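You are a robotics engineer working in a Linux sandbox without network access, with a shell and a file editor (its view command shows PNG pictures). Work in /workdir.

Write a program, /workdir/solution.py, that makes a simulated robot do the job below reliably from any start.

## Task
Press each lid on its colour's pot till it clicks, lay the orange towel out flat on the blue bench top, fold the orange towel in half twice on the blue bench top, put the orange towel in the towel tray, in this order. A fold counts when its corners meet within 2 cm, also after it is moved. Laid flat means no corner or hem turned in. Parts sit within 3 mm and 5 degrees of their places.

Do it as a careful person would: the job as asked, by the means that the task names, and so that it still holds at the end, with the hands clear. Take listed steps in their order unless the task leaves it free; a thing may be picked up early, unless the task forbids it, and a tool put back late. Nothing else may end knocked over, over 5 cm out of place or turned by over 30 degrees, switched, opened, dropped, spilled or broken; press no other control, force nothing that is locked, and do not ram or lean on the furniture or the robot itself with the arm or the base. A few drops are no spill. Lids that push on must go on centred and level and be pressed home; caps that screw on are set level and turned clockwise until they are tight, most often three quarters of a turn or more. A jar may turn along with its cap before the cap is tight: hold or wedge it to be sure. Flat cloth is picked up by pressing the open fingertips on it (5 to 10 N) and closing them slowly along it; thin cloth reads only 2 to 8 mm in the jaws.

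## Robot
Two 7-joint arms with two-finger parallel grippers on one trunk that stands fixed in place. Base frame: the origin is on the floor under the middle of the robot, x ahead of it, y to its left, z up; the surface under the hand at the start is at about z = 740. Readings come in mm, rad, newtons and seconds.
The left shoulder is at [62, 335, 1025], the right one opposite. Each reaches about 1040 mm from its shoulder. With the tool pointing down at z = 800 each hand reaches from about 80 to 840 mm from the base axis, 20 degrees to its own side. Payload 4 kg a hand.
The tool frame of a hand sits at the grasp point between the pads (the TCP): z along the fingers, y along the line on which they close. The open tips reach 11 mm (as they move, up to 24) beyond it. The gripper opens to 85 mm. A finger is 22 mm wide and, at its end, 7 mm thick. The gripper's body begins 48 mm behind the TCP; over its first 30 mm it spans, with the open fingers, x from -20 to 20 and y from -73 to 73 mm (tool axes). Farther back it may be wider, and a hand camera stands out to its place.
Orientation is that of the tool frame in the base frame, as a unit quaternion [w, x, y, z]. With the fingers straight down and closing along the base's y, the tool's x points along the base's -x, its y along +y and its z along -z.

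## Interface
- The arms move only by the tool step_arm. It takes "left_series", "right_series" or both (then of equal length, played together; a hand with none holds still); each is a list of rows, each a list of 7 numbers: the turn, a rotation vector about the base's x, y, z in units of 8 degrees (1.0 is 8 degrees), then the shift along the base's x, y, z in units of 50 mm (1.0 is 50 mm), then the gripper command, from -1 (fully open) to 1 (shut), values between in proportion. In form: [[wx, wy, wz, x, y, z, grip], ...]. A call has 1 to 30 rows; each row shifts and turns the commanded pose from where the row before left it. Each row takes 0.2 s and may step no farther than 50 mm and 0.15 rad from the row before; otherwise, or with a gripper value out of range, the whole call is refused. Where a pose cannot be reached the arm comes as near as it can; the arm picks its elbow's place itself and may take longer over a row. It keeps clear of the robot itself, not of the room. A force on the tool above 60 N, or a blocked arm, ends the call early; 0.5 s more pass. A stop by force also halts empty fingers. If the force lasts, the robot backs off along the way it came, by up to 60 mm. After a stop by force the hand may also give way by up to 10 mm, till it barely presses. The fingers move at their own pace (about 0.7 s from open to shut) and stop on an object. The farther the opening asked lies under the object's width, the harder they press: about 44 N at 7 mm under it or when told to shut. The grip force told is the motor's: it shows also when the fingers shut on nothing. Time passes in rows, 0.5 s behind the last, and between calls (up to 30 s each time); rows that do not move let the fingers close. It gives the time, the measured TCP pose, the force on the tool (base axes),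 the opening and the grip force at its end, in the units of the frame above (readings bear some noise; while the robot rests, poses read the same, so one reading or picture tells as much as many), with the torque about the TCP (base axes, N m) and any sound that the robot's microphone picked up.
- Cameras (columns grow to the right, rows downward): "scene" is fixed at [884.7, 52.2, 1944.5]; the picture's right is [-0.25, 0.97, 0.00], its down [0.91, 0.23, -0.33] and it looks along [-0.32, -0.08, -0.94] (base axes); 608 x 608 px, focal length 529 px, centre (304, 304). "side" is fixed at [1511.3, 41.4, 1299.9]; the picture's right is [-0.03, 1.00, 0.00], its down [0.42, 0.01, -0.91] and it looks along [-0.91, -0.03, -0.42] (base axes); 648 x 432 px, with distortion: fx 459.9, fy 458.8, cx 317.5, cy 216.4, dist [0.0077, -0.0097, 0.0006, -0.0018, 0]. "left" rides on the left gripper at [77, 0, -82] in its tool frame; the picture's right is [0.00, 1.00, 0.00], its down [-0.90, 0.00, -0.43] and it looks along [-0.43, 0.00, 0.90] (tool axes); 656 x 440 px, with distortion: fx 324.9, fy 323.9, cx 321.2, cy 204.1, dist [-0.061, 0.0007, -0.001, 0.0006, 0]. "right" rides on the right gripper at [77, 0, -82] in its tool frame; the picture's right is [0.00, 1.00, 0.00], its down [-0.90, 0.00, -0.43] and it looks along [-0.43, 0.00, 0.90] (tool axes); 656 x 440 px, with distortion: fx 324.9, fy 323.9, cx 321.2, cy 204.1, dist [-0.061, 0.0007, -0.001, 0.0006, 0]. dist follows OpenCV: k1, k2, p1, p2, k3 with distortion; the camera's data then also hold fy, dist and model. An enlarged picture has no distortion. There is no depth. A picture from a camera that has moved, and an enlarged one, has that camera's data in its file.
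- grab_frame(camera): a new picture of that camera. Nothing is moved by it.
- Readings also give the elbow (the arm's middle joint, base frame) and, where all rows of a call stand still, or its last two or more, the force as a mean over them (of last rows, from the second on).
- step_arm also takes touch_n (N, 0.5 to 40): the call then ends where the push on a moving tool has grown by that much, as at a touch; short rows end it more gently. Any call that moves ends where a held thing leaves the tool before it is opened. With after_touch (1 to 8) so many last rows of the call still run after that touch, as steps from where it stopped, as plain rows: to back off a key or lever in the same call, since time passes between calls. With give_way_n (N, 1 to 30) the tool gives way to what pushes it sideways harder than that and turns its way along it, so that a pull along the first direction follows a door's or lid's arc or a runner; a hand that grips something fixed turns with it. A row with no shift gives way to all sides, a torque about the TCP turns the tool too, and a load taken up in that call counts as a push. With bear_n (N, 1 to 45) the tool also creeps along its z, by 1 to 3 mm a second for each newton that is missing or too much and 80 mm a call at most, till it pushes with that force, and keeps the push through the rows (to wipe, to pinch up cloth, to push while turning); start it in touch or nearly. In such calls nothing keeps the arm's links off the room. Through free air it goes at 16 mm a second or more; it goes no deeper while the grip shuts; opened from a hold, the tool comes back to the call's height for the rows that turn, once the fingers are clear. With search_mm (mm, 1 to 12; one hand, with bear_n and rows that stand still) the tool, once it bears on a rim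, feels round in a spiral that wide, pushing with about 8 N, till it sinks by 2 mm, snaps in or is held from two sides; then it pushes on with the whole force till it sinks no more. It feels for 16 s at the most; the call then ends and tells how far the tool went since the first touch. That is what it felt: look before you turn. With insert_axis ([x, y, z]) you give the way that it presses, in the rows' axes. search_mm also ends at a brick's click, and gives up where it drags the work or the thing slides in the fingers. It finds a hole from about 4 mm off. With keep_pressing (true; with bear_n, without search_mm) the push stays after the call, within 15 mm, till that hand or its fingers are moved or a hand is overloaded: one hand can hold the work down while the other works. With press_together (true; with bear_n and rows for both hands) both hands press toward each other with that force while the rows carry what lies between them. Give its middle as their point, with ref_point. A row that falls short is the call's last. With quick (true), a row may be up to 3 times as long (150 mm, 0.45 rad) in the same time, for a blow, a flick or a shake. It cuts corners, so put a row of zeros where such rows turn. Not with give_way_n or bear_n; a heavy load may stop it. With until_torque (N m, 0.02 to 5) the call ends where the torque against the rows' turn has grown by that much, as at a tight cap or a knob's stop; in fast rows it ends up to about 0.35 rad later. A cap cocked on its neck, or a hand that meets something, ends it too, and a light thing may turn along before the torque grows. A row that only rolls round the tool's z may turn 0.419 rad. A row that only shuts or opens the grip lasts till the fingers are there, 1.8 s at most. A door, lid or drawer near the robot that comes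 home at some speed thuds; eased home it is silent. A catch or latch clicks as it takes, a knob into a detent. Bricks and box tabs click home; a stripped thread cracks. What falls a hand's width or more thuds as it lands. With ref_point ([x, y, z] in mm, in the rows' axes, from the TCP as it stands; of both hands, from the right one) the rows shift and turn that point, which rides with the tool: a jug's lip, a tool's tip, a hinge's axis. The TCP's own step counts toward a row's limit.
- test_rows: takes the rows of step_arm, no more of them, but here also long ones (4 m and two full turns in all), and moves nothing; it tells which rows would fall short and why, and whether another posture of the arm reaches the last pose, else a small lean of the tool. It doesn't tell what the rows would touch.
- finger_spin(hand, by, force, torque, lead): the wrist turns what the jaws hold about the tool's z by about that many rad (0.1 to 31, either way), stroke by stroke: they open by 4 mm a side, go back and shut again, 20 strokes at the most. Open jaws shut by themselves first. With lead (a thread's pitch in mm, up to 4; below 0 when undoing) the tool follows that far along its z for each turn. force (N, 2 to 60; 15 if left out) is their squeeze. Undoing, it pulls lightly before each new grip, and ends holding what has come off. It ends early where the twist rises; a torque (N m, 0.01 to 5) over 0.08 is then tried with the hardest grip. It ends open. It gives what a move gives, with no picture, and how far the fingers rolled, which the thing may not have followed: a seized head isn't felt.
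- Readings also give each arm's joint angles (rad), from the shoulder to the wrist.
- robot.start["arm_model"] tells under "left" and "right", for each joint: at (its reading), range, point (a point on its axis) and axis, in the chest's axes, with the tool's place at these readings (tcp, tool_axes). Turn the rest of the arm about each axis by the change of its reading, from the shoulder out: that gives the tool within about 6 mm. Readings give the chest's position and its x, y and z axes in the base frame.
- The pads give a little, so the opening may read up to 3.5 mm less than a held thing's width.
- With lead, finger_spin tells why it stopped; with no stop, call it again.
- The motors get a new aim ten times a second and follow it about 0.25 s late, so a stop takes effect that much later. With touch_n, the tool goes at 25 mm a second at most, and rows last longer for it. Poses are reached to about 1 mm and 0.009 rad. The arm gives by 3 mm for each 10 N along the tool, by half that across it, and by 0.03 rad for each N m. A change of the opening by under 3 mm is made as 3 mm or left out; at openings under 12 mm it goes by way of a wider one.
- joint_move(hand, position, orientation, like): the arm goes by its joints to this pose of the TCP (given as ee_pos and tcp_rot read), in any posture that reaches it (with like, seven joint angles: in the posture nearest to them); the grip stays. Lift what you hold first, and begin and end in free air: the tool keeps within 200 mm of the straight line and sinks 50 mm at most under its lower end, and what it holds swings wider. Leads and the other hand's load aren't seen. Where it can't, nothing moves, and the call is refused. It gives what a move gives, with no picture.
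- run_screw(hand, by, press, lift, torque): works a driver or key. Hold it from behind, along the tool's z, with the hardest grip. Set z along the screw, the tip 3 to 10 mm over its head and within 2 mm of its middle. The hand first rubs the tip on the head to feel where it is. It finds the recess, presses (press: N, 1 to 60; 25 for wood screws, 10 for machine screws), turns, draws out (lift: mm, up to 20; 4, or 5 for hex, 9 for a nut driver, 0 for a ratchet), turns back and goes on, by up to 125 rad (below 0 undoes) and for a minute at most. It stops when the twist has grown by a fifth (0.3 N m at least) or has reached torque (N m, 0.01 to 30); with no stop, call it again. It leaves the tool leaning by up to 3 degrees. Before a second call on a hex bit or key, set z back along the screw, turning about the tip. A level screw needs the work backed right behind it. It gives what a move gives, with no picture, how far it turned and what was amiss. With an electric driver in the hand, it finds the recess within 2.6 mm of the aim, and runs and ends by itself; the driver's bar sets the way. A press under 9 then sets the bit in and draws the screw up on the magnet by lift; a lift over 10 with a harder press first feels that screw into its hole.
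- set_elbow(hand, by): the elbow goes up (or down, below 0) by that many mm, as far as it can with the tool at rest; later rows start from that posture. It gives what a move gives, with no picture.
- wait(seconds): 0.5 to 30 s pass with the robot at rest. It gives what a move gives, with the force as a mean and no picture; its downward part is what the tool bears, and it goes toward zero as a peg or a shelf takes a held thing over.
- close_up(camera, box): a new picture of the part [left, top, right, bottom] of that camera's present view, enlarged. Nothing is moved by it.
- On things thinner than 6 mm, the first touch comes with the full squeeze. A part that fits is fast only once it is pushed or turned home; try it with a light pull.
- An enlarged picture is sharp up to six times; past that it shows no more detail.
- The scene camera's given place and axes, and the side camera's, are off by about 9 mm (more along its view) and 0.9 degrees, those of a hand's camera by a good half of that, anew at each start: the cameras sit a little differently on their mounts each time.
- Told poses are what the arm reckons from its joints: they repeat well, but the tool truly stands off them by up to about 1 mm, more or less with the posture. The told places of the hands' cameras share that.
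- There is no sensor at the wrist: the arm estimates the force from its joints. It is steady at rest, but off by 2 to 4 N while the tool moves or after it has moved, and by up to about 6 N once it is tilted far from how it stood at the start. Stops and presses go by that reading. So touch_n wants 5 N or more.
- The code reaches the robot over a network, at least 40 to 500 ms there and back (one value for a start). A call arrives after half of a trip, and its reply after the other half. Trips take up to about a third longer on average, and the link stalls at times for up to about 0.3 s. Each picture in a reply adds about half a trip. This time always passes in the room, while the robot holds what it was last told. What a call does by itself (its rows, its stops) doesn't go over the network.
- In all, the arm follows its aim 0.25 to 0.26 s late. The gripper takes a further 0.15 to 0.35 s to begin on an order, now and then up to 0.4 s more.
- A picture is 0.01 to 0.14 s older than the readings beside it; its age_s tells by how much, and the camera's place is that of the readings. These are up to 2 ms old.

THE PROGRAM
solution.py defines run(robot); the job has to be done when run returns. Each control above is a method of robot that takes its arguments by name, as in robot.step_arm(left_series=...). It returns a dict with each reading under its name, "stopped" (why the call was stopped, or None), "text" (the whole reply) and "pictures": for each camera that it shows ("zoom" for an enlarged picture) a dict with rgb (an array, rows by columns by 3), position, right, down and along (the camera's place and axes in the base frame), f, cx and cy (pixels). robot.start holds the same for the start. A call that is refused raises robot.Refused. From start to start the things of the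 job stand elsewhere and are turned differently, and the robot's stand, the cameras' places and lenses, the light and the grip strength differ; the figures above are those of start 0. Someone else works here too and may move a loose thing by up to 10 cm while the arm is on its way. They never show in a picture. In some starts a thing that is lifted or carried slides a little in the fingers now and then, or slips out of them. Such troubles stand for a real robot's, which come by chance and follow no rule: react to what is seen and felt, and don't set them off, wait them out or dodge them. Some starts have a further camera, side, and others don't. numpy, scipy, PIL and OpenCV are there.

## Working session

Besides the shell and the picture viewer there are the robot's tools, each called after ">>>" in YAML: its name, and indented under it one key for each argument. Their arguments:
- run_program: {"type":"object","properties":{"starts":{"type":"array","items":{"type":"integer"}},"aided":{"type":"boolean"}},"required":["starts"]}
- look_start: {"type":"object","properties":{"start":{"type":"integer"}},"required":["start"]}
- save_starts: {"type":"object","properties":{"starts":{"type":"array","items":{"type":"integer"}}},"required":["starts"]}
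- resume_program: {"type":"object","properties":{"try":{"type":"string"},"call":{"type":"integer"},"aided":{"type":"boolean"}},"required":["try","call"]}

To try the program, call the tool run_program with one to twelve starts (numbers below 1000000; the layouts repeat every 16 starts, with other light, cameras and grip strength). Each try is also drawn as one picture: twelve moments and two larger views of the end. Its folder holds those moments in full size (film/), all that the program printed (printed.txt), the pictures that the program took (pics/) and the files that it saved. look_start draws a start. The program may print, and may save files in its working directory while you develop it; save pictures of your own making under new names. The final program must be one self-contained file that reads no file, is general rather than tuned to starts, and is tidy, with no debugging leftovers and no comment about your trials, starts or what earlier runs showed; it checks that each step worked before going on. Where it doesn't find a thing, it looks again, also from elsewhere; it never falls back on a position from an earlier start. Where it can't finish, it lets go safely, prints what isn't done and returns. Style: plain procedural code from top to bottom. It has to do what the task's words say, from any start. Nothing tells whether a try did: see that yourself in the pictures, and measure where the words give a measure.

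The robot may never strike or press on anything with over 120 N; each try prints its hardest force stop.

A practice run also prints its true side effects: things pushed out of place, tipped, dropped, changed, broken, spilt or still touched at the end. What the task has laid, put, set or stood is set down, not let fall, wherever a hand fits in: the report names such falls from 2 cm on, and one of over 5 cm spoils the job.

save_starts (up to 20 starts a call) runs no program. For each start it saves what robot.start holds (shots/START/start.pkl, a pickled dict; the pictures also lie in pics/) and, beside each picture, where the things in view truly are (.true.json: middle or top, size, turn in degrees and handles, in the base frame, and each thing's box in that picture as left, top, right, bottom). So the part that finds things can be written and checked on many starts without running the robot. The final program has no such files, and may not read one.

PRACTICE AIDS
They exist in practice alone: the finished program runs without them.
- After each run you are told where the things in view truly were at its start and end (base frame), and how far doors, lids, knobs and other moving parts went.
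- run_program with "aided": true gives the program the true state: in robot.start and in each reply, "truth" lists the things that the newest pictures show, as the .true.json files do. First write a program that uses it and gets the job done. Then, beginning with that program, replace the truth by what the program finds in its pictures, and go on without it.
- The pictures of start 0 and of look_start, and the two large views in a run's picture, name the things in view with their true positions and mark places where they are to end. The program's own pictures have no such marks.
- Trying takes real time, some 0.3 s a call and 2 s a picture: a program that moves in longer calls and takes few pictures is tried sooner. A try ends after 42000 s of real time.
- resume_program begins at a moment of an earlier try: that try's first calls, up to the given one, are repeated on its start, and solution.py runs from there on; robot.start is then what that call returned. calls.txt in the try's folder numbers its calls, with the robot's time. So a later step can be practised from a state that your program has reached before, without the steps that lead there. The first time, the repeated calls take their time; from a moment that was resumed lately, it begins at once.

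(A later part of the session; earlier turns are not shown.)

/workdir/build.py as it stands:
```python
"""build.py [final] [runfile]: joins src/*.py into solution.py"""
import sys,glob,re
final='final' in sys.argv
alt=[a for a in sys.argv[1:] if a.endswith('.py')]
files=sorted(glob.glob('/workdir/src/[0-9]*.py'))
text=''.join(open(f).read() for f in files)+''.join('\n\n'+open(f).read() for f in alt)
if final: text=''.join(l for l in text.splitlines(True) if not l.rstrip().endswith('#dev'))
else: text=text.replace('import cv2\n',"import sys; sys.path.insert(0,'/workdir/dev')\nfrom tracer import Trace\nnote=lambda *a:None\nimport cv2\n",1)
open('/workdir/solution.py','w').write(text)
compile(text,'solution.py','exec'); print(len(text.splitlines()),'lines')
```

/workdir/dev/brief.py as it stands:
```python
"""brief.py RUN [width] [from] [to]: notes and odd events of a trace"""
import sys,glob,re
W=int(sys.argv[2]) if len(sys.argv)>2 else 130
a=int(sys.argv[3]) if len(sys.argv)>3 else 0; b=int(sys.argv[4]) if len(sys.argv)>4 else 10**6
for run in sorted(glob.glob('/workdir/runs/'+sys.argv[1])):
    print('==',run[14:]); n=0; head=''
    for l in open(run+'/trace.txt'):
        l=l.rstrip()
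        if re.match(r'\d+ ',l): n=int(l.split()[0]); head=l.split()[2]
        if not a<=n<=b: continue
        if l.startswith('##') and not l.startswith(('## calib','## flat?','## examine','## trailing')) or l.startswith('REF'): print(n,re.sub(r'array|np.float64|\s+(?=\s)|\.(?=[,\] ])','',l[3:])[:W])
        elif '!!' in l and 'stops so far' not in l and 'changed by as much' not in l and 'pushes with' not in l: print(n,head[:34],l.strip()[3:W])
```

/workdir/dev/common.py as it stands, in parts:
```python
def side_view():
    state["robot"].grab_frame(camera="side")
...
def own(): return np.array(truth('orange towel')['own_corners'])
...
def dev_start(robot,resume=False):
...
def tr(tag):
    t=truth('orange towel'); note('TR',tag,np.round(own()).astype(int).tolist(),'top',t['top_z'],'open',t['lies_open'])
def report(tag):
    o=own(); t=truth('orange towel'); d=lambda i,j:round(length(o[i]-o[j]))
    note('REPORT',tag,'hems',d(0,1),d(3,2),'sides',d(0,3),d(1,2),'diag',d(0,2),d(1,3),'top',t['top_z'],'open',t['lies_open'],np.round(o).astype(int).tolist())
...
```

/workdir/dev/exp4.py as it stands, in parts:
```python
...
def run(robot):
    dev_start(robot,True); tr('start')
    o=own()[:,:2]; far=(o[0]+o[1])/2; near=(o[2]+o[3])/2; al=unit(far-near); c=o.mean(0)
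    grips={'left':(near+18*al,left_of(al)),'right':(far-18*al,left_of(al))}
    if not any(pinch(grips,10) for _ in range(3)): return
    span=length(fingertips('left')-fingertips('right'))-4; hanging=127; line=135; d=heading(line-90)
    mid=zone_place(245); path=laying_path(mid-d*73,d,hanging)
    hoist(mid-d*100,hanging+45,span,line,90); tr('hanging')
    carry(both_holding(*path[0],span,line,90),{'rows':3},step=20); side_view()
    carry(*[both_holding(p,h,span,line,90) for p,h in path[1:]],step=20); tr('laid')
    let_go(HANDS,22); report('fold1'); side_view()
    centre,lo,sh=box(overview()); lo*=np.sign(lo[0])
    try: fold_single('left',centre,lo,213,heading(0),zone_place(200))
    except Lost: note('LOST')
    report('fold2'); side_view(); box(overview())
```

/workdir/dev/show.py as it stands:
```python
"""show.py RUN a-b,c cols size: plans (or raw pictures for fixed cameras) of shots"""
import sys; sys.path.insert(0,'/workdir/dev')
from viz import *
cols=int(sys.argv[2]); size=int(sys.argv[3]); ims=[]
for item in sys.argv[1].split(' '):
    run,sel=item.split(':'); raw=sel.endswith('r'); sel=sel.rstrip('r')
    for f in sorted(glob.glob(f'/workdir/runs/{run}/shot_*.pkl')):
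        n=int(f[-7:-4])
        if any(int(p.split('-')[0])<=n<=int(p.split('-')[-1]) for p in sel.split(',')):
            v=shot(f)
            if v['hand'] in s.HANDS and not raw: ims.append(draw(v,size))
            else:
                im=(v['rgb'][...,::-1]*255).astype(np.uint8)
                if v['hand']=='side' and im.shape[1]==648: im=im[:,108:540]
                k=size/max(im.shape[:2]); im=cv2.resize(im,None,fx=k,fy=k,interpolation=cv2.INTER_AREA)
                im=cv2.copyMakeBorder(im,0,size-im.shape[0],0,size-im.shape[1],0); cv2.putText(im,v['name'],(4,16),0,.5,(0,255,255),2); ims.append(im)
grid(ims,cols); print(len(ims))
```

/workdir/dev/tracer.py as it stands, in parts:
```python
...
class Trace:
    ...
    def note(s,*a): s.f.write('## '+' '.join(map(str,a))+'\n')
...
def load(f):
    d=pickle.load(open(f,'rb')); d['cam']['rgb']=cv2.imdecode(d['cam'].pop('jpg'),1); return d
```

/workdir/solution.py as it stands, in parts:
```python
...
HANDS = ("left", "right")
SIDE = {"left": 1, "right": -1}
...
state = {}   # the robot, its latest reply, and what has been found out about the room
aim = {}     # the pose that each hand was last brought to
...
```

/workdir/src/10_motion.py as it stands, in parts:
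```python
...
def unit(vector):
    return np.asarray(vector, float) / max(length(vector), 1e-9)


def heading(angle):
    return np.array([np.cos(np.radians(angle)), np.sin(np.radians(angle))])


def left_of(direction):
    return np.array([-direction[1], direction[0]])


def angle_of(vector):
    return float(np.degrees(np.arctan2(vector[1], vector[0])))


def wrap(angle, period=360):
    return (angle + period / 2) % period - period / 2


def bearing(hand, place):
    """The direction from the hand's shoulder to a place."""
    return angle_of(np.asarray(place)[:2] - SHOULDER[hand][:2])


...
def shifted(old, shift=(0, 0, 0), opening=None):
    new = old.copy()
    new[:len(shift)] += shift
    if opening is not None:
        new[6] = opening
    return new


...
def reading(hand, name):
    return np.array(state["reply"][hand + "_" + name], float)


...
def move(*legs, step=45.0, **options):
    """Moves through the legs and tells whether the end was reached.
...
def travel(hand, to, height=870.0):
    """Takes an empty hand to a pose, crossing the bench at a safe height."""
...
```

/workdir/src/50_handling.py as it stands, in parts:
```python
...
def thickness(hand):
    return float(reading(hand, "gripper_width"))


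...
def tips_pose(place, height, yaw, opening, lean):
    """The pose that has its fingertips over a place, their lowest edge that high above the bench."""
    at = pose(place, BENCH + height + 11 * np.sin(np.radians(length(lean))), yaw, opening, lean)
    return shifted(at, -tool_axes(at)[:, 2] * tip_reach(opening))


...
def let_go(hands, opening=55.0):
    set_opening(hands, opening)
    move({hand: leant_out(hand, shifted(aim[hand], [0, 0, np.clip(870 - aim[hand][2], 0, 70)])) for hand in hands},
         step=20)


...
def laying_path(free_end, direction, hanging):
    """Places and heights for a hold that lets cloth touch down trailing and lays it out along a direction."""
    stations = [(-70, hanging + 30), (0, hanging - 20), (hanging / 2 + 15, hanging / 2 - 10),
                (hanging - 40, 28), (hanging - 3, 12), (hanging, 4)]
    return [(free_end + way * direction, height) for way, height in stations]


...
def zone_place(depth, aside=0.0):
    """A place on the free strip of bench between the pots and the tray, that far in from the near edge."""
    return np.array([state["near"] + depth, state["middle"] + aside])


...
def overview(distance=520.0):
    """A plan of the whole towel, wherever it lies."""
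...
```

View /workdir/v/a.png

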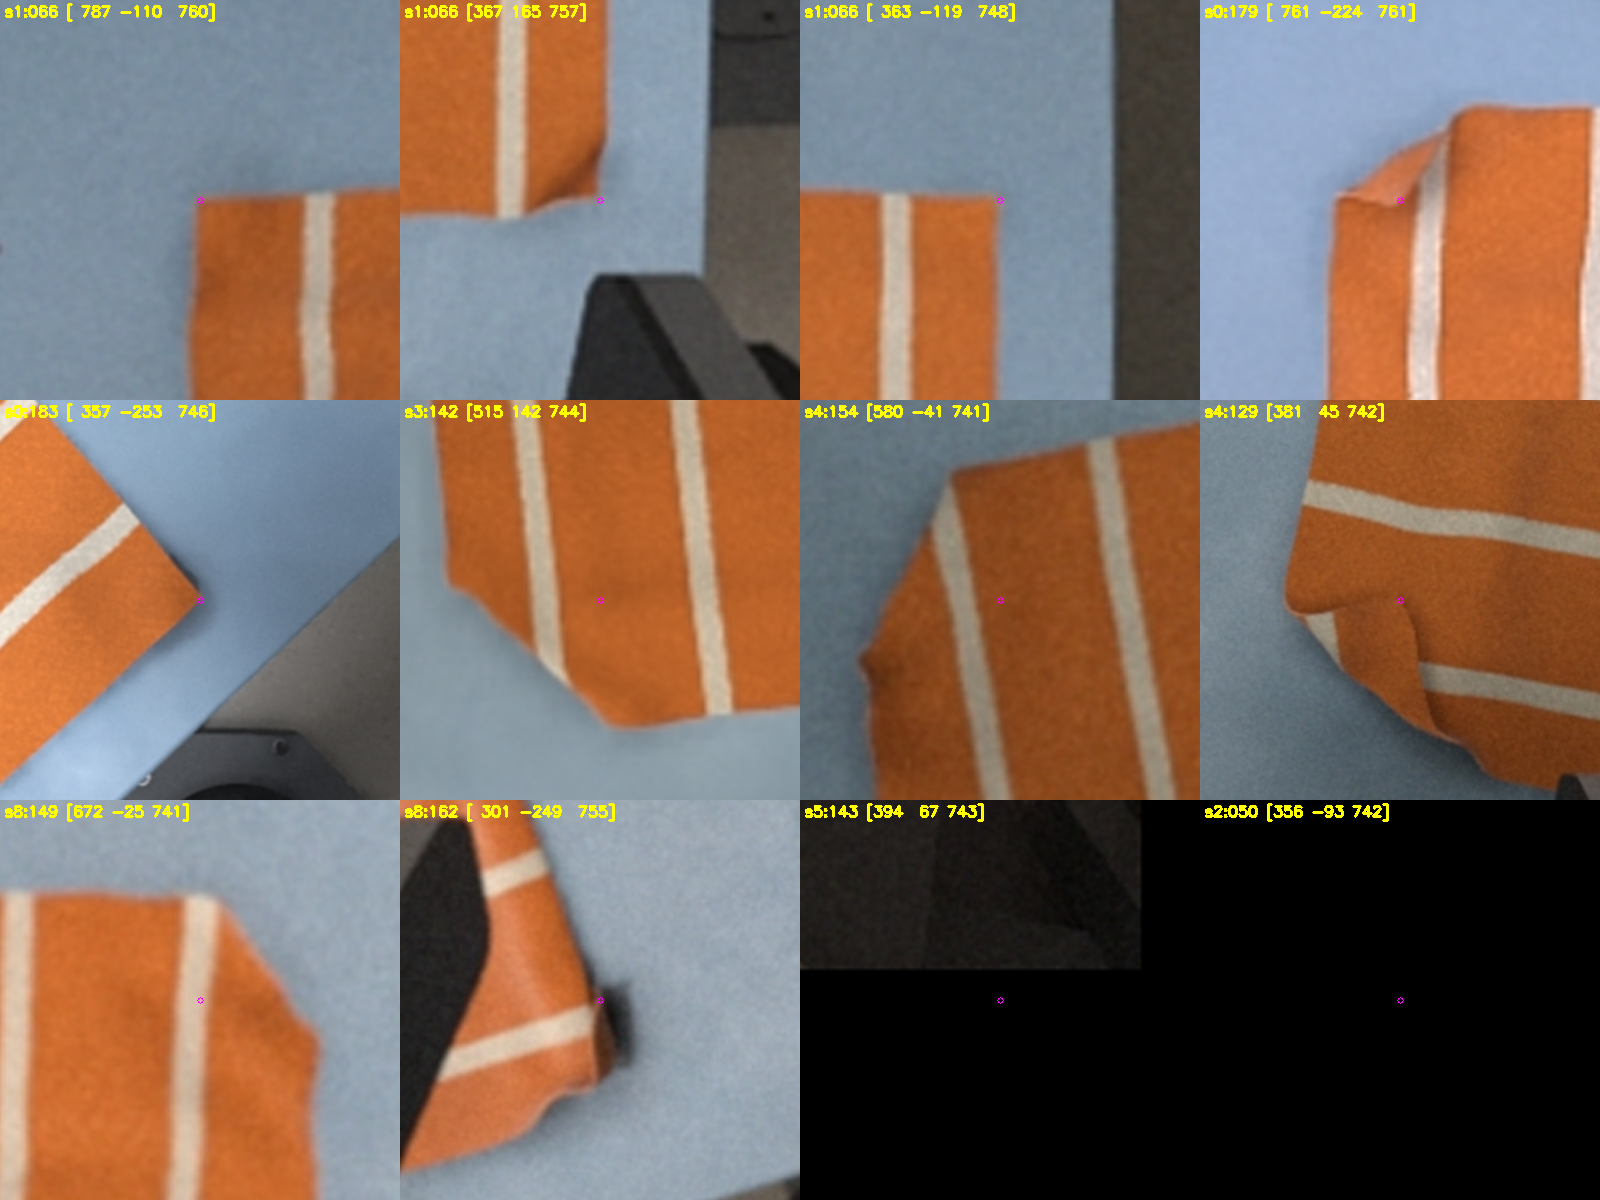

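```bash
cd /workdir && tail -16 runs/016_start1/trace.txt | cut -c1-170; python3 -c "
import pickle,numpy as np
d=pickle.load(open('shots/1/start.pkl','rb'))
m=d['arm_model']['left']
print({k:v for k,v in m.items() if k!='joints'} if isinstance(m,dict) else m)
for j in m.get('joints',[]): print(j)
"; ls runs/016_start1/film
```

```text
     r [765.9, 31.3, 785.8] F=[-2.2, 1.1, -0.1] w=1.6 g=36.7 q=[0.6, 1.3, 0.4, 0.5, -0.2, 1.1, -0.5]
     towel [[790, 159, 741], [786, -98, 759], [363, -103, 748], [367, 144, 757]] open=0.89 top=776.0
7 step carry<hoist left_=30 right=30 t=198.6 real=213
     l [377.3, 72.8, 928.6] F=[19.9, -20.1, 1.2] w=2.9 g=8.4 q=[0.5, 0.3, -0.2, 1.9, 0.1, 0.9, -0.1]
     r [641.7, -146.6, 921.7] F=[-20.8, 21.7, -1.7] w=2.3 g=37.2 q=[0.2, 0.8, -0.1, 1.0, 0.1, 1.3, 2.1]
     towel [[649, -192, 777], [630, -200, 784], [345, 12, 824], [383, 117, 805]] open=0.13 top=920.0
8 step carry<hoist left_=1 right=1 t=199.6 real=223
     l [379.0, 75.6, 940.2] F=[20.1, -22.2, 3.2] w=2.9 g=8.9 q=[0.5, 0.3, -0.3, 1.8, 0.1, 0.9, 0.0]
     r [627.8, -162.2, 933.6] F=[-19.9, 21.5, -0.9] w=2.3 g=37.1 q=[0.2, 0.8, -0.1, 1.1, 0.0, 1.3, 2.1]
     towel [[627, -206, 788], [614, -212, 795], [341, 23, 835], [383, 117, 815]] open=0.13 top=932.0
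## TR hanging [[627, -206, 788], [614, -212, 795], [341, 23, 835], [383, 117, 815]] top 932.0 open 0.13
9 step carry left_=6 right=6 t=201.1 real=239
     l [366.7, 23.9, 926.1] F=[6.6, -9.3, 0.1] w=2.9 g=7.9 q=[0.6, 0.4, -0.3, 1.9, 0.1, 0.8, -0.1]
     r [607.3, -206.6, 919.3] F=[-8.1, 8.6, -1.2] w=2.0 g=36.3 q=[0.2, 0.7, -0.1, 1.2, 0.1, 1.2, 2.1]
     !! stopped in row 5 (left hand): the arm was blocked; the commanded pose is now the measured one
     towel [[644, -230, 772], [612, -261, 779], [354, -55, 827], [357, 59, 798]] open=0.12 top=917.0
{'at': [-0.11886, 0.41452, -0.55292, 1.45124, 0.21852, 1.33727, 2.69584], 'range': [[-3.05433, 3.05433], [-2.19911, 2.19911], [-3.05433, 3.05433], [0.03491, 2.53073], [-3.05433, 3.05433], [-2.04204, 2.04204], [-3.05433, 3.05433]], 'point': [[60.0, 330.0, -128.4], [59.4, 335.3, 0.0], [142.7, 351.7, 192.6], [224.5, 356.0, 386.5], [404.9, 262.6, 339.7], [497.8, 218.0, 315.2], [497.7, 217.7, 147.7]], 'axis': [[0.0, 0.0, -1.0], [-0.1186, 0.9929, 0.0], [0.3999, 0.0477, 0.9153], [0.3764, 0.902, -0.2115], [0.8774, -0.4204, -0.2311], [0.4319, 0.9019, -0.0006], [0.0, -0.0006, -1.0]], 'slides': [False, False, False, False, False, False, False], 'tcp': [497.7, 217.6, 5.7], 'tool_axes': [[-1.0, 0.0008, 0.0], [0.0008, 1.0, -0.0006], [0.0, -0.0006, -1.0]]}
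00_169s.png
01_169s.png
02_179s.png
03_179s.png
04_179s.png
05_190s.png
06_190s.png
07_201s.png
08_201s.png
09_201s.png
10_201s.png
11_201s.png
```

View /workdir/runs/016_start1/film.png

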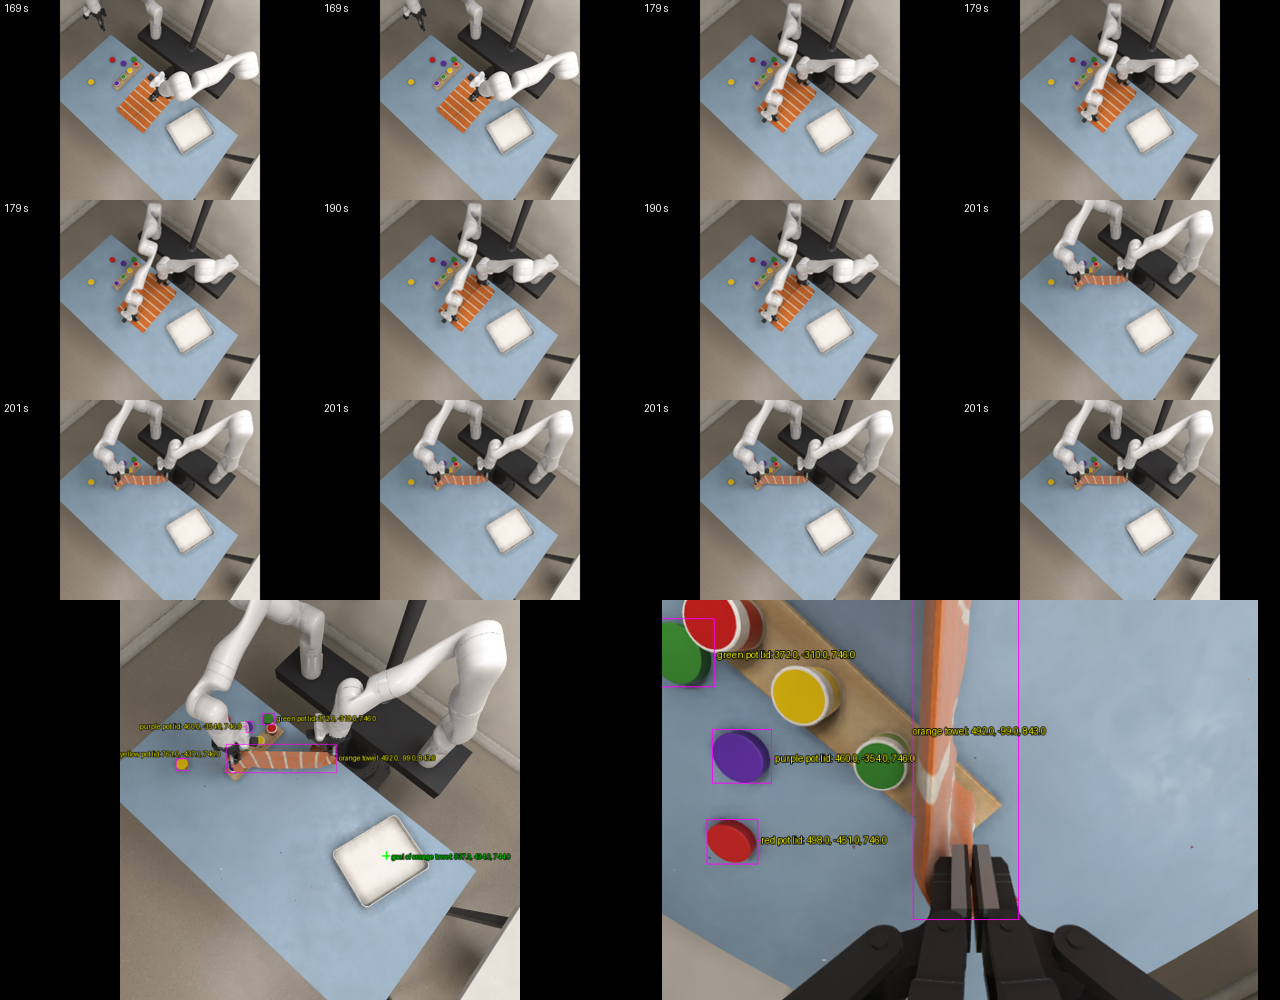

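```bash
cd /workdir && python3 - <<'E'
t=open('dev/exp4.py').read()
t=t.replace("(near+18*al,left_of(al)),'right':(far-18*al,left_of(al))","(near+18*al,left_of(-al)),'right':(far-18*al,left_of(-al))")
t=t.replace("line=135;","line=150;").replace("mid=zone_place(245); path=laying_path(mid-d*73,d,hanging)","mid=zone_place(245,35); path=laying_path(mid-d*73,d,hanging); path[0]=(mid-d*110,hanging+25)")
open('dev/exp4.py','w').write(t)
E
python3 build.py dev/common.py dev/exp4.py
```

```text
1132 lines
```

>>> resume_program:
  try: "012_start1"
  call: 67
  aided: true

```text
start 1: the program ran to its end; ended at 249 s after 32 calls; force stops 0; side effects: none; picture: runs/017_start1/film.png
truly, at the start (base frame, mm): red pot lid middle [498.0, -451.0, 746.0], turned -143.0 degrees; yellow pot lid middle [761.0, -437.0, 746.0], turned 164.0 degrees; green pot lid middle [372.0, -310.0, 746.0], turned 126.0 degrees; purple pot lid middle [460.0, -354.0, 746.0], turned -104.0 degrees; orange towel middle [543.0, 25.0, 758.0], its own corners [[528.0, -24.0, 741.0], [603.0, -65.0, 762.0], [643.0, 60.0, 741.0], [446.0, 154.0, 741.0]], 26% lying open; blue bench top top [680.0, 50.0, 740.0], turned -90.0 degrees; tray top [537.0, 434.0, 744.0], turned -109.0 degrees; towel tray middle [537.0, 434.0, 757.0], turned -109.0 degrees
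truly, at the end (base frame, mm): red pot lid middle [498.0, -451.0, 746.0], turned -143.0 degrees; yellow pot lid middle [761.0, -437.0, 746.0], turned 164.0 degrees; green pot lid middle [372.0, -310.0, 746.0], turned 126.0 degrees; purple pot lid middle [460.0, -354.0, 746.0], turned -104.0 degrees; orange towel middle [500.0, 37.0, 751.0], its own corners [[483.0, 66.0, 741.0], [452.0, -7.0, 741.0], [417.0, -41.0, 751.0], [367.0, 80.0, 741.0]], 28% lying open; blue bench top top [680.0, 50.0, 740.0], turned -90.0 degrees; tray top [537.0, 434.0, 744.0], turned -109.0 degrees
```

```bash
cd /workdir; python3 dev/brief.py '017_*' 190; python3 dev/show.py '017_start1:1-99' 4 450
```

```text
== 017_start1
0 TR start [[790, 174, 741], [787, -110, 760], [363, -119, 748], [367, 165, 757]] top 760.0 open 1.0
5 pinched left [383 23] w 2.9 g 7.4 lean 0
5 pinched right [771 32] w 3.2 g 8.2 lean 18
7 TR hanging [[713, -128, 782], [669, -174, 802], [335, 76, 781], [357, 96, 787]] top 926.0 open 0.13
10 TR laid [[726, -112, 743], [712, -111, 762], [349, 106, 758], [352, 105, 743]] top 762.0 open 0.51
12 REPORT fold1 hems 23 17 sides 432 422 diag 434 420 top 761.0 open 0.51 [[725, -113, 743], [711, -113, 761], [349, 104, 759], [352, 105, 742]]
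17 box 568 45 441 150 148
21 pinched left [568 45] w 2.3 g 5.9 lean 0
21 TR pinched [[714, -109, 744], [694, -112, 757], [364, 92, 758], [368, 92, 742]] top 765.0 open 0.47
22 TR hanging [[636, 25, 741], [572, 2, 767], [521, 1, 766], [502, 63, 741]] top 982.0 open 0.11
26 TR laid [[483, 67, 741], [452, -7, 741], [417, -41, 751], [369, 80, 741]] top 786.0 open 0.27
28 REPORT fold2 hems 79 131 sides 117 50 diag 126 122 top 785.0 open 0.28 [[483, 66, 741], [452, -7, 741], [417, -41, 751], [367, 80, 741]]
32 box 496 52 252 200 180
7
```

View /workdir/v/a.png

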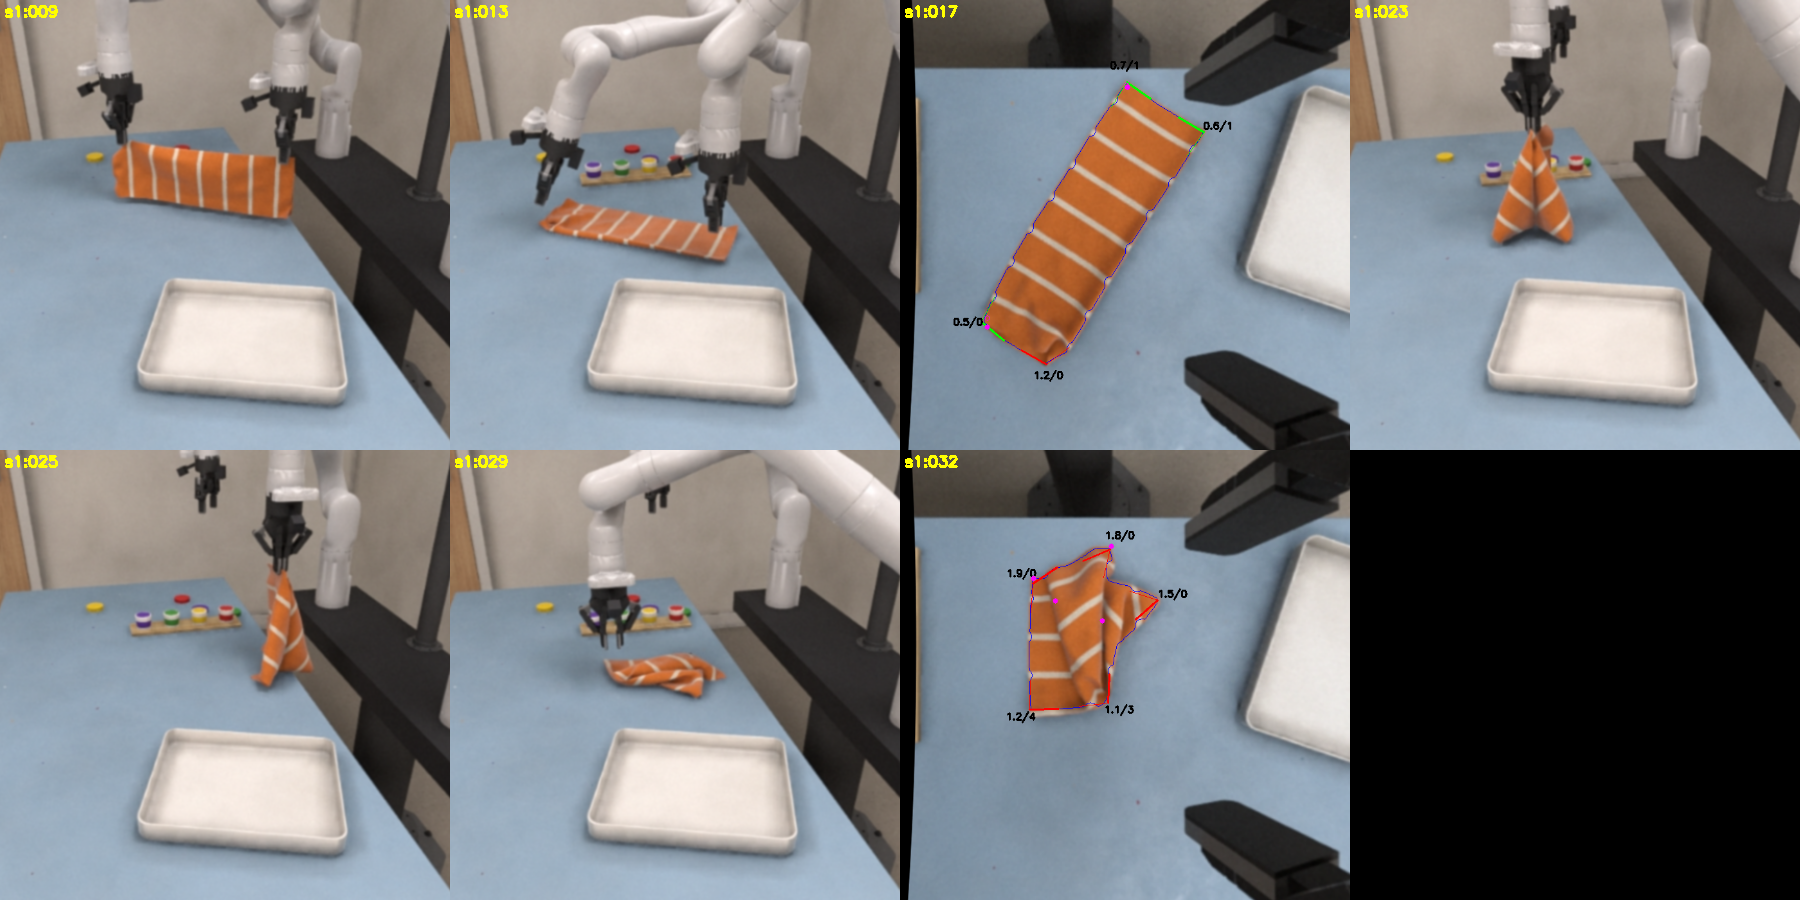

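```bash
cd /workdir && cat >> dev/common.py <<'E'
def pinch2(low,opening,bear=9,pile=14,rate=4):
    if not move({h:shifted(at,[0,0,pile+6],opening) for h,at in low.items()},step=20): note('no way')
    move(low,step=5,touch_n=6)
    ops=[*np.arange(opening-rate,11,-rate),0]
    closing=[{h:shifted(aim[h],[0.05*r],o) for h in low} for r,o in enumerate(ops,1)]
    move({'rows':2},*closing,{'rows':2},bear_n=bear)
    note('pinch2',opening,bear,[(h,thickness(h),float(reading(h,'grasp_force'))) for h in low]); tr('pinched')
def box(plan):
    (cx,cy),(a,b),ang=cv2.minAreaRect(plan['outline'].astype(np.float32))
    if a<b: a,b,ang=b,a,ang+90
    note('box',round(cx),round(cy),round(a),round(b),round(ang))
    return np.array([cx,cy]),heading(ang),heading(ang+90)
def pair(mid,h,span,line,leans,opening=0):
    out={}
    for hand,lean in zip(HANDS,leans):
        o=SIDE[hand]*heading(line); b=bearing(hand,mid)+180
        out[hand]=tips_pose(mid+o*span/2,h,b+wrap(angle_of(o)+180-b),opening,-lean*o)
    return out
def pics():
    for h in HANDS: state['robot'].grab_frame(camera=h)
    side_view()
E
cat > dev/exp4.py <<'E'
def run(robot):
    dev_start(robot,True); tr('start')
    o=own()[:,:2]; far=(o[0]+o[1])/2; near=(o[2]+o[3])/2; al=unit(far-near); ac=left_of(al); line=angle_of(ac)
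    mid=(far+near)/2+ac*73; span=106; leans=(18,18)
    note(pair(mid,60,span,line,leans,56))
    for h,at in pair(mid,60,span,line,leans,56).items(): travel(h,at)
    for opening,bear in((56,9),(56,16),(72,9)):
        pinch2(pair(mid,-2,span,line,leans,opening),opening,bear)
        move(pair(mid,45,span,line,leans),step=15); pics()
        if min(map(thickness,HANDS))>3.8: break
        move(pair(mid,4,span,line,leans),step=15); move(pair(mid,2,span,line,leans,opening),{'rows':2},bear_n=5); move(pair(mid,40,span,line,leans,opening)); tr('undone')
    else: return
    hanging=213-opening/2; d=heading(line-90); path=laying_path(zone_place(200)-d*106,d,hanging)
    move(pair(mid,hanging+45,span,line,leans),{'rows':3},step=20); tr('hanging'); side_view()
    move(pair(*path[0],span,line,leans),{'rows':3},step=20)
    move(*[pair(p,h+3,span,line,leans) for p,h in path[1:]],step=20); tr('laid')
    let_go(HANDS,24); report('fold2'); side_view(); box(overview())
E
python3 build.py dev/common.py dev/exp4.py
```

```text
1140 lines
```

>>> resume_program:
  try: "017_start1"
  call: 17
  aided: true

```text
start 1: the program ran to its end; ended at 110 s after 35 calls; force stops 0; side effects: none; picture: runs/018_start1/film.png
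truly, at the start (base frame, mm): red pot lid middle [498.0, -451.0, 746.0], turned -143.0 degrees; yellow pot lid middle [761.0, -437.0, 746.0], turned 164.0 degrees; green pot lid middle [372.0, -310.0, 746.0], turned 126.0 degrees; purple pot lid middle [460.0, -354.0, 746.0], turned -104.0 degrees; orange towel middle [543.0, 25.0, 758.0], its own corners [[528.0, -24.0, 741.0], [603.0, -65.0, 762.0], [643.0, 60.0, 741.0], [446.0, 154.0, 741.0]], 26% lying open; blue bench top top [680.0, 50.0, 740.0], turned -90.0 degrees; tray top [537.0, 434.0, 744.0], turned -109.0 degrees; towel tray middle [537.0, 434.0, 757.0], turned -109.0 degrees
truly, at the end (base frame, mm): red pot lid middle [498.0, -451.0, 746.0], turned -143.0 degrees; yellow pot lid middle [761.0, -437.0, 746.0], turned 164.0 degrees; green pot lid middle [372.0, -310.0, 746.0], turned 126.0 degrees; purple pot lid middle [460.0, -354.0, 746.0], turned -104.0 degrees; orange towel middle [538.0, 108.0, 750.0], its own corners [[566.0, -42.0, 741.0], [523.0, -59.0, 742.0], [544.0, 109.0, 745.0], [583.0, 107.0, 765.0]], 34% lying open; blue bench top top [680.0, 50.0, 740.0], turned -90.0 degrees; tray top [537.0, 434.0, 744.0], turned -109.0 degrees; towel tray middle [537.0, 434.0, 757.0], turned -109.0 degrees
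```

```bash
cd /workdir; head -3 runs/017_start1/calls.txt; python3 dev/brief.py '018_*' 190; python3 dev/show.py '018_start1:1-99r' 3 600
```

```text
1 8.6 s joint_move
2 16.0 s joint_move
3 20.4 s step_arm
== 018_start1
0 TR start [[574, -20, 741], [540, -40, 741], [537, 136, 744], [541, 257, 882]] top 900.0 open 0.34
0 {'left': ([679.73282392, 93.71883369, 822.32124496, -17.94342821,
1 travel left hand out of reach, approached as far as the arm can: row 7 (row 7: joint 4 at its end (1 is at the shoulder); short by 18.0 mm and 0.087 rad)
2 travel left hand out of reach, approached as far as the arm can: row 1 (row 1: joint 4 at its end (1 is at the shoulder); short by 31.0 mm and 0.0 rad)
4 travel left hand out of reach, approached as far as the arm can: row 3 (row 3: joint 4 at its end (1 is at the shoulder); short by 31.0 mm and 0.07 rad)
6 pinch2 left hand out of reach, approached as far as the arm can: row 1 (row 1: joint 4 at its end (1 is at the shoulder); short by 6.0 mm and 0.017 rad)
6 no way
7 pinch2 left hand out of reach, approached as far as the arm can: row 7 (row 7: joint 4 at its end (1 is at the shoulder); short by 5.0 mm and 0.017 rad)
8 pinch2 the left forearm leant on something, up to 44 N | hardest press of base, trunk or arm so far: 44 N
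8 pinch2 56 9 [('left', 0.0, 30.0), ('right', 4.0, 9.2)]
8 TR pinched [[587, -7, 741], [550, -31, 742], [540, 121, 742], [607, 126, 753]] top 786.0 open 0.32
9 left_=4 left hand out of reach, approached as far as the arm can: row 3 (row 3: joint 4 at its end (1 is at the shoulder); short by 10.0 mm and 0.017 rad) | the left forearm leant on something, u
13 left_=1 left hand out of reach, approached as far as the arm can: row 1 (row 1: joint 4 at its end (1 is at the shoulder); short by 13.0 mm and 0.035 rad) | hardest press of base, trunk or arm so
14 left_=3 left hand out of reach, approached as far as the arm can: row 1 (row 1: joint 4 at its end (1 is at the shoulder); short by 14.0 mm and 0.017 rad) | hardest press of base, trunk or arm so
15 left_=1 left hand out of reach, approached as far as the arm can: row 1 (row 1: joint 4 at its end (1 is at the shoulder); short by 27.0 mm and 0.035 rad) | hardest press of base, trunk or arm so
15 TR undone [[580, -15, 741], [541, -37, 742], [539, 113, 742], [599, 110, 755]] top 786.0 open 0.32
16 pinch2 left hand out of reach, approached as far as the arm can: row 1 (row 1: joint 4 at its end (1 is at the shoulder); short by 5.0 mm and 0.017 rad) | hardest press of base, trunk or arm so 
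16 no way
17 pinch2 left hand out of reach, approached as far as the arm can: row 2 (row 2: joint 4 at its end (1 is at the shoulder); short by 4.0 mm and 0.017 rad) | hardest press of base, trunk or arm so 
18 pinch2 the left forearm leant on something, up to 48 N | hardest press of base, trunk or arm so far: 57 N | stopped in row 6 (right hand): the held thing left the tool; the commanded pose is now
18 pinch2 56 16 [('left', 36.7, 0.0), ('right', 40.0, 0.6)]
18 TR pinched [[581, -14, 741], [541, -37, 742], [543, 109, 743], [607, 109, 750]] top 786.0 open 0.32
19 left_=4 left hand out of reach, approached as far as the arm can: row 2 (row 2: joint 4 at its end (1 is at the shoulder); short by 10.0 mm and 0.017 rad) | the left forearm leant on something, u
23 left_=2 left hand out of reach, approached as far as the arm can: row 1 (row 1: joint 4 at its end (1 is at the shoulder); short by 6.0 mm and 0.017 rad) | hardest press of base, trunk or arm so 
24 left_=3 left hand out of reach, approached as far as the arm can: row 1 (row 1: joint 4 at its end (1 is at the shoulder); short by 15.0 mm and 0.035 rad) | hardest press of base, trunk or arm so
25 left_=1 left hand out of reach, approached as far as the arm can: row 1 (row 1: joint 4 at its end (1 is at the shoulder); short by 27.0 mm and 0.035 rad) | hardest press of base, trunk or arm so
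25 TR undone [[567, -40, 741], [524, -57, 742], [541, 110, 742], [595, 104, 755]] top 787.0 open 0.34
26 pinch2 left hand out of reach, approached as far as the arm can: row 1 (row 1: joint 4 at its end (1 is at the shoulder); short by 4.0 mm and 0.017 rad) | hardest press of base, trunk or arm so 
26 no way
27 pinch2 left hand out of reach, approached as far as the arm can: row 3 (row 3: joint 4 at its end (1 is at the shoulder); short by 4.0 mm and 0.017 rad) | hardest press of base, trunk or arm so 
28 pinch2 the left forearm leant on something, up to 31 N | hardest press of base, trunk or arm so far: 57 N | stopped in row 5 (left hand): the held thing left the tool; the commanded pose is now 
28 pinch2 72 9 [('left', 59.9, 0.0), ('right', 59.2, 0.9)]
28 TR pinched [[569, -41, 741], [525, -58, 742], [548, 106, 742], [595, 96, 759]] top 779.0 open 0.33
29 left_=4 left hand out of reach, approached as far as the arm can: row 2 (row 2: joint 4 at its end (1 is at the shoulder); short by 11.0 mm and 0.017 rad) | hardest press of base, trunk or arm so
33 left_=2 left hand out of reach, approached as far as the arm can: row 1 (row 1: joint 4 at its end (1 is at the shoulder); short by 5.0 mm and 0.017 rad) | hardest press of base, trunk or arm so 
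34 left_=3 left hand out of reach, approached as far as the arm can: row 1 (row 1: joint 4 at its end (1 is at the shoulder); short by 16.0 mm and 0.035 rad) | hardest press of base, trunk or arm so
35 left_=1 left hand out of reach, approached as far as the arm can: row 1 (row 1: joint 4 at its end (1 is at the shoulder); short by 23.0 mm and 0.035 rad) | hardest press of base, trunk or arm so
35 TR undone [[566, -42, 741], [523, -59, 742], [544, 109, 745], [583, 107, 765]] top 781.0 open 0.34
9
```

View /workdir/v/a.png

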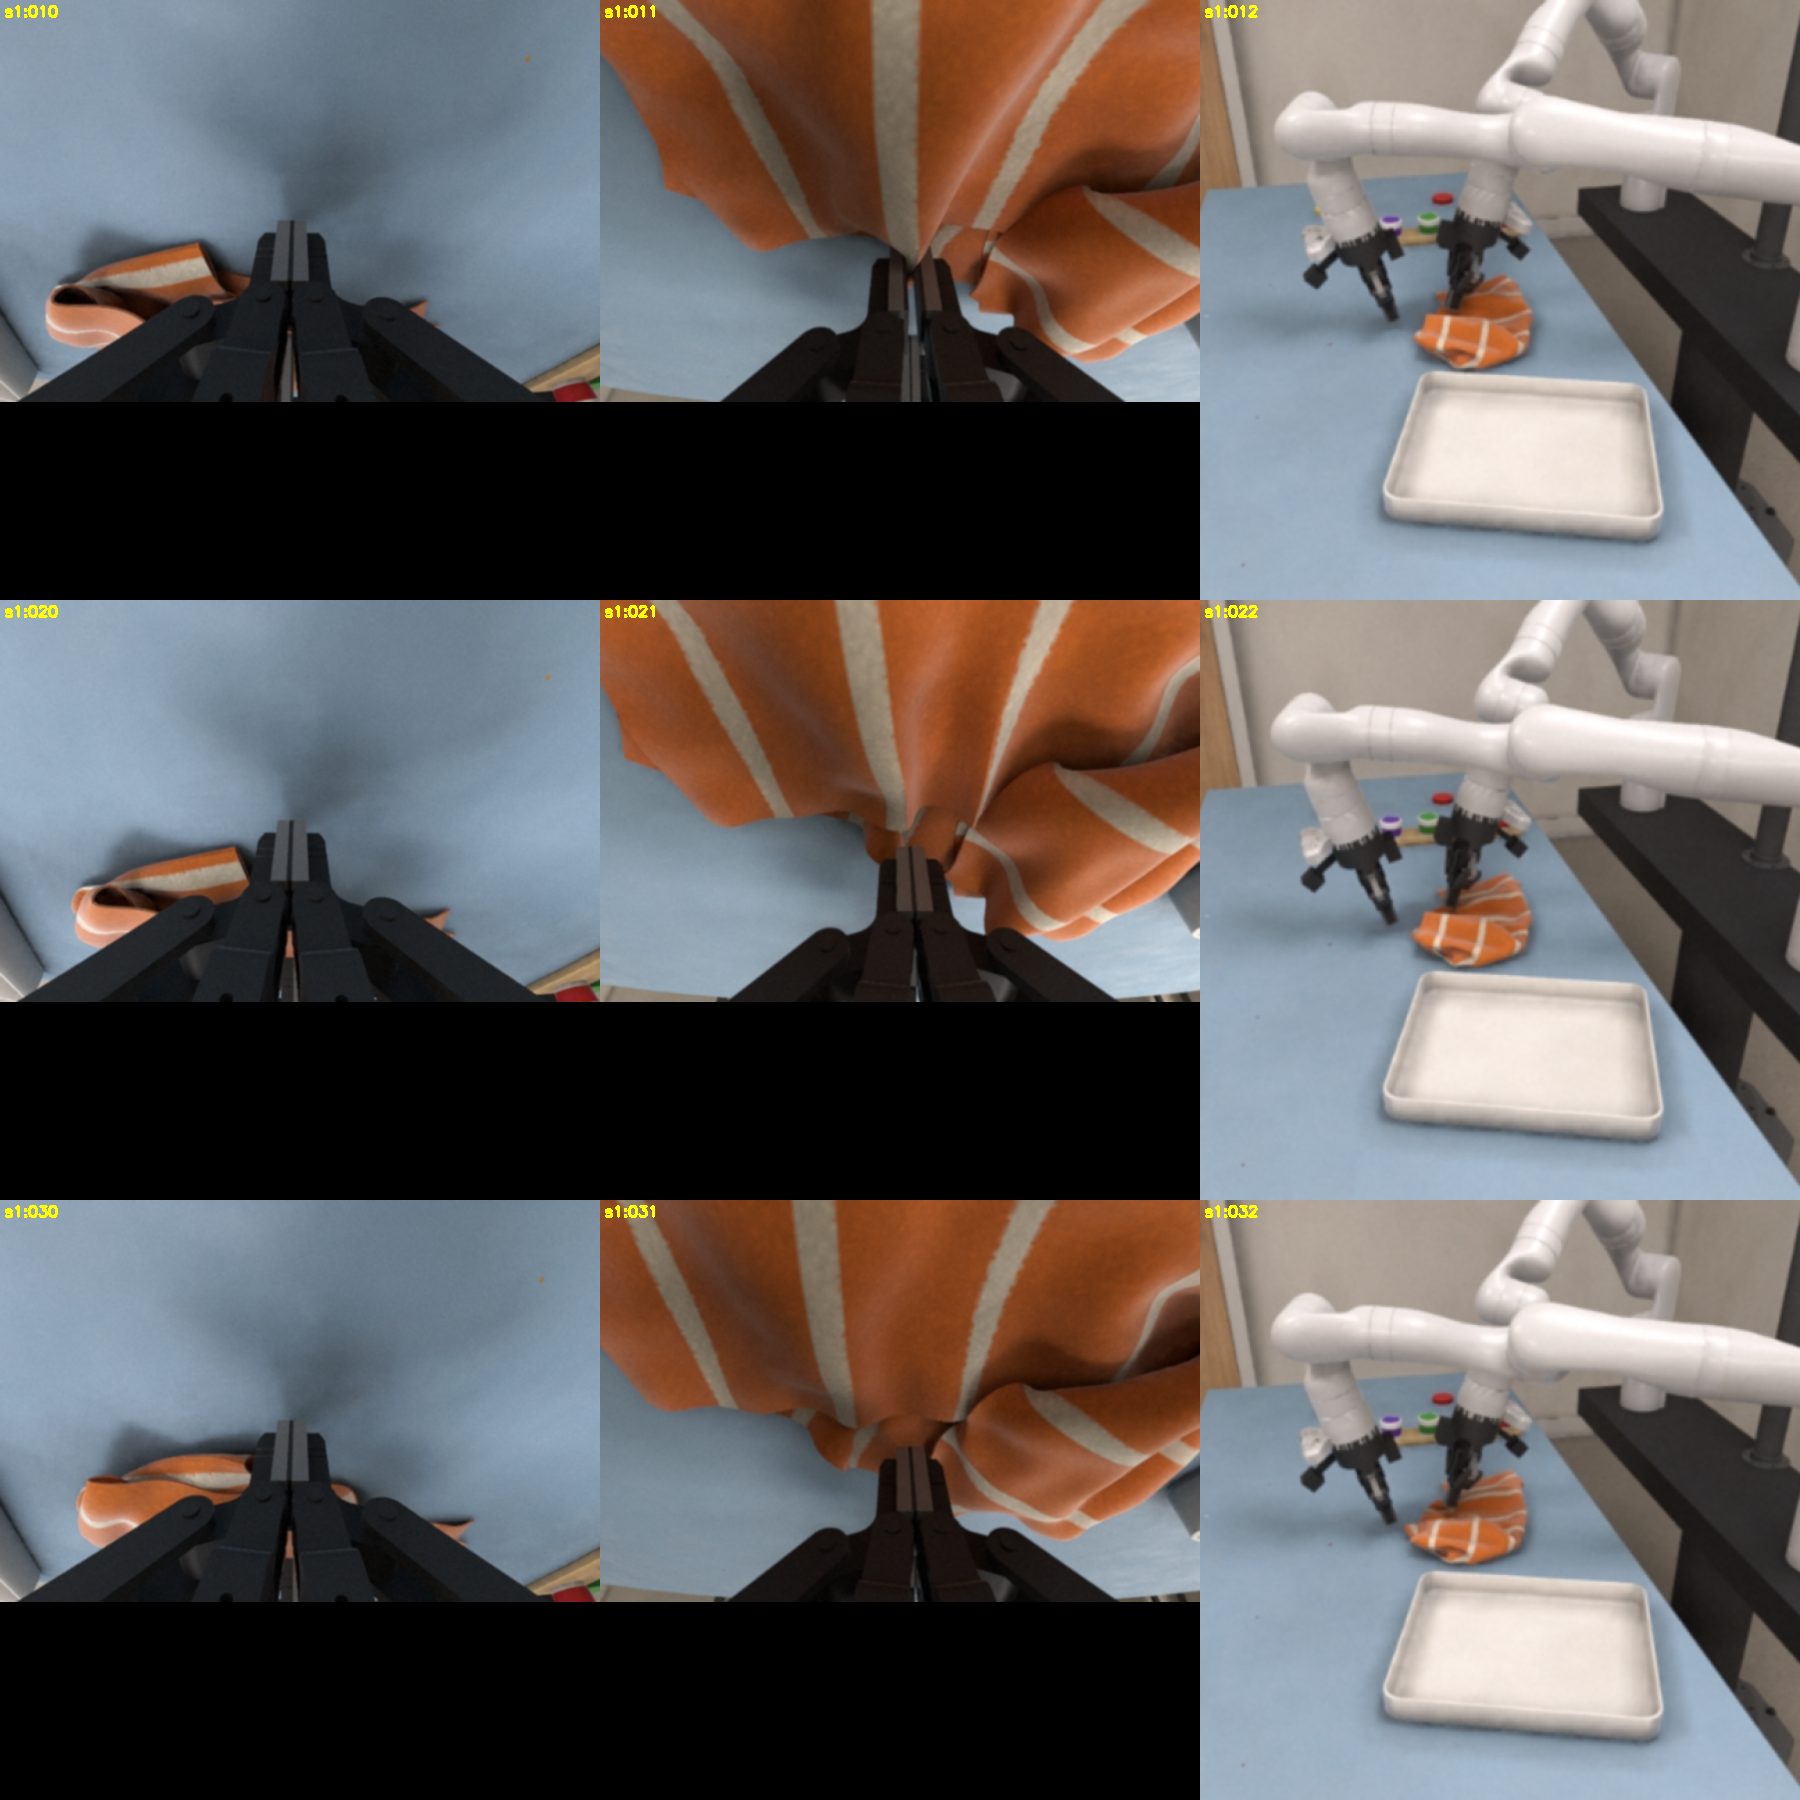

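```bash
cd /workdir && sed -n '82,86p' runs/017_start1/calls.txt
```

```text
82 210.3 s step_arm
83 211.3 s step_arm
84 211.4 s grab_frame
85 217.1 s step_arm
86 218.2 s step_arm
```

>>> resume_program:
  try: "017_start1"
  call: 84
  aided: true

```text
start 1: the program ran to its end; ended at 280 s after 32 calls; force stops 0; side effects: none; picture: runs/019_start1/film.png
truly, at the start (base frame, mm): red pot lid middle [498.0, -451.0, 746.0], turned -143.0 degrees; yellow pot lid middle [761.0, -437.0, 746.0], turned 164.0 degrees; green pot lid middle [372.0, -310.0, 746.0], turned 126.0 degrees; purple pot lid middle [460.0, -354.0, 746.0], turned -104.0 degrees; orange towel middle [543.0, 25.0, 758.0], its own corners [[528.0, -24.0, 741.0], [603.0, -65.0, 762.0], [643.0, 60.0, 741.0], [446.0, 154.0, 741.0]], 26% lying open; blue bench top top [680.0, 50.0, 740.0], turned -90.0 degrees; tray top [537.0, 434.0, 744.0], turned -109.0 degrees; towel tray middle [537.0, 434.0, 757.0], turned -109.0 degrees
truly, at the end (base frame, mm): red pot lid middle [498.0, -451.0, 746.0], turned -143.0 degrees; yellow pot lid middle [761.0, -437.0, 746.0], turned 164.0 degrees; green pot lid middle [372.0, -310.0, 746.0], turned 126.0 degrees; purple pot lid middle [460.0, -354.0, 746.0], turned -104.0 degrees; orange towel middle [567.0, 42.0, 746.0], its own corners [[737.0, -73.0, 745.0], [703.0, -86.0, 757.0], [369.0, 45.0, 748.0], [384.0, 38.0, 743.0]], 44% lying open; blue bench top top [680.0, 50.0, 740.0], turned -90.0 degrees; tray top [537.0, 434.0, 744.0], turned -109.0 degrees; towel tray middle [537.0, 434.0, 757.0], turned -109.0 degrees
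```

```bash
cd /workdir; python3 dev/brief.py '019_*' 150 | awk 'NR<=30'; head -1 runs/019_start1/trace.txt >/dev/null; grep -o "t=[0-9.]* real=[0-9]*" runs/019_start1/trace.txt | sed -n '1p;$p'; python3 dev/show.py '019_start1:1-99r' 3 520
```

```text
== 019_start1
0 TR start [[725, -113, 743], [711, -113, 761], [349, 104, 759], [352, 105, 742]] top 761.0 open 0.51
0 {'left': ([601.55581355, 109.47361601, 822.32124496, -9.16777609,
5 pinch2 56 9 [('left', 2.9, 7.7), ('right', 3.6, 36.8)]
5 TR pinched [[709, -101, 743], [694, -102, 760], [382, 101, 760], [382, 102, 742]] top 769.0 open 0.45
12 TR undone [[732, -99, 743], [717, -102, 759], [386, 38, 758], [393, 36, 742]] top 774.0 open 0.45
15 pinch2 56 16 [('left', 2.3, 5.0), ('right', 4.9, 36.5)]
15 TR pinched [[721, -82, 744], [698, -85, 758], [407, 14, 750], [420, 11, 743]] top 779.0 open 0.4
22 TR undone [[721, -97, 745], [699, -100, 756], [370, 35, 750], [383, 30, 743]] top 775.0 open 0.46
25 pinch2 72 9 [('left', 0.0, 29.8), ('right', 5.9, 21.5)]
25 TR pinched [[706, -75, 745], [681, -79, 757], [398, 18, 748], [413, 13, 743]] top 785.0 open 0.39
26 left_=3 stopped in row 3 (left hand): the held thing left the tool; the commanded pose is now the measured one
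32 TR undone [[737, -73, 745], [703, -86, 757], [369, 45, 748], [384, 38, 743]] top 782.0 open 0.44
t=216.7 real=12
t=280.3 real=662
9
```

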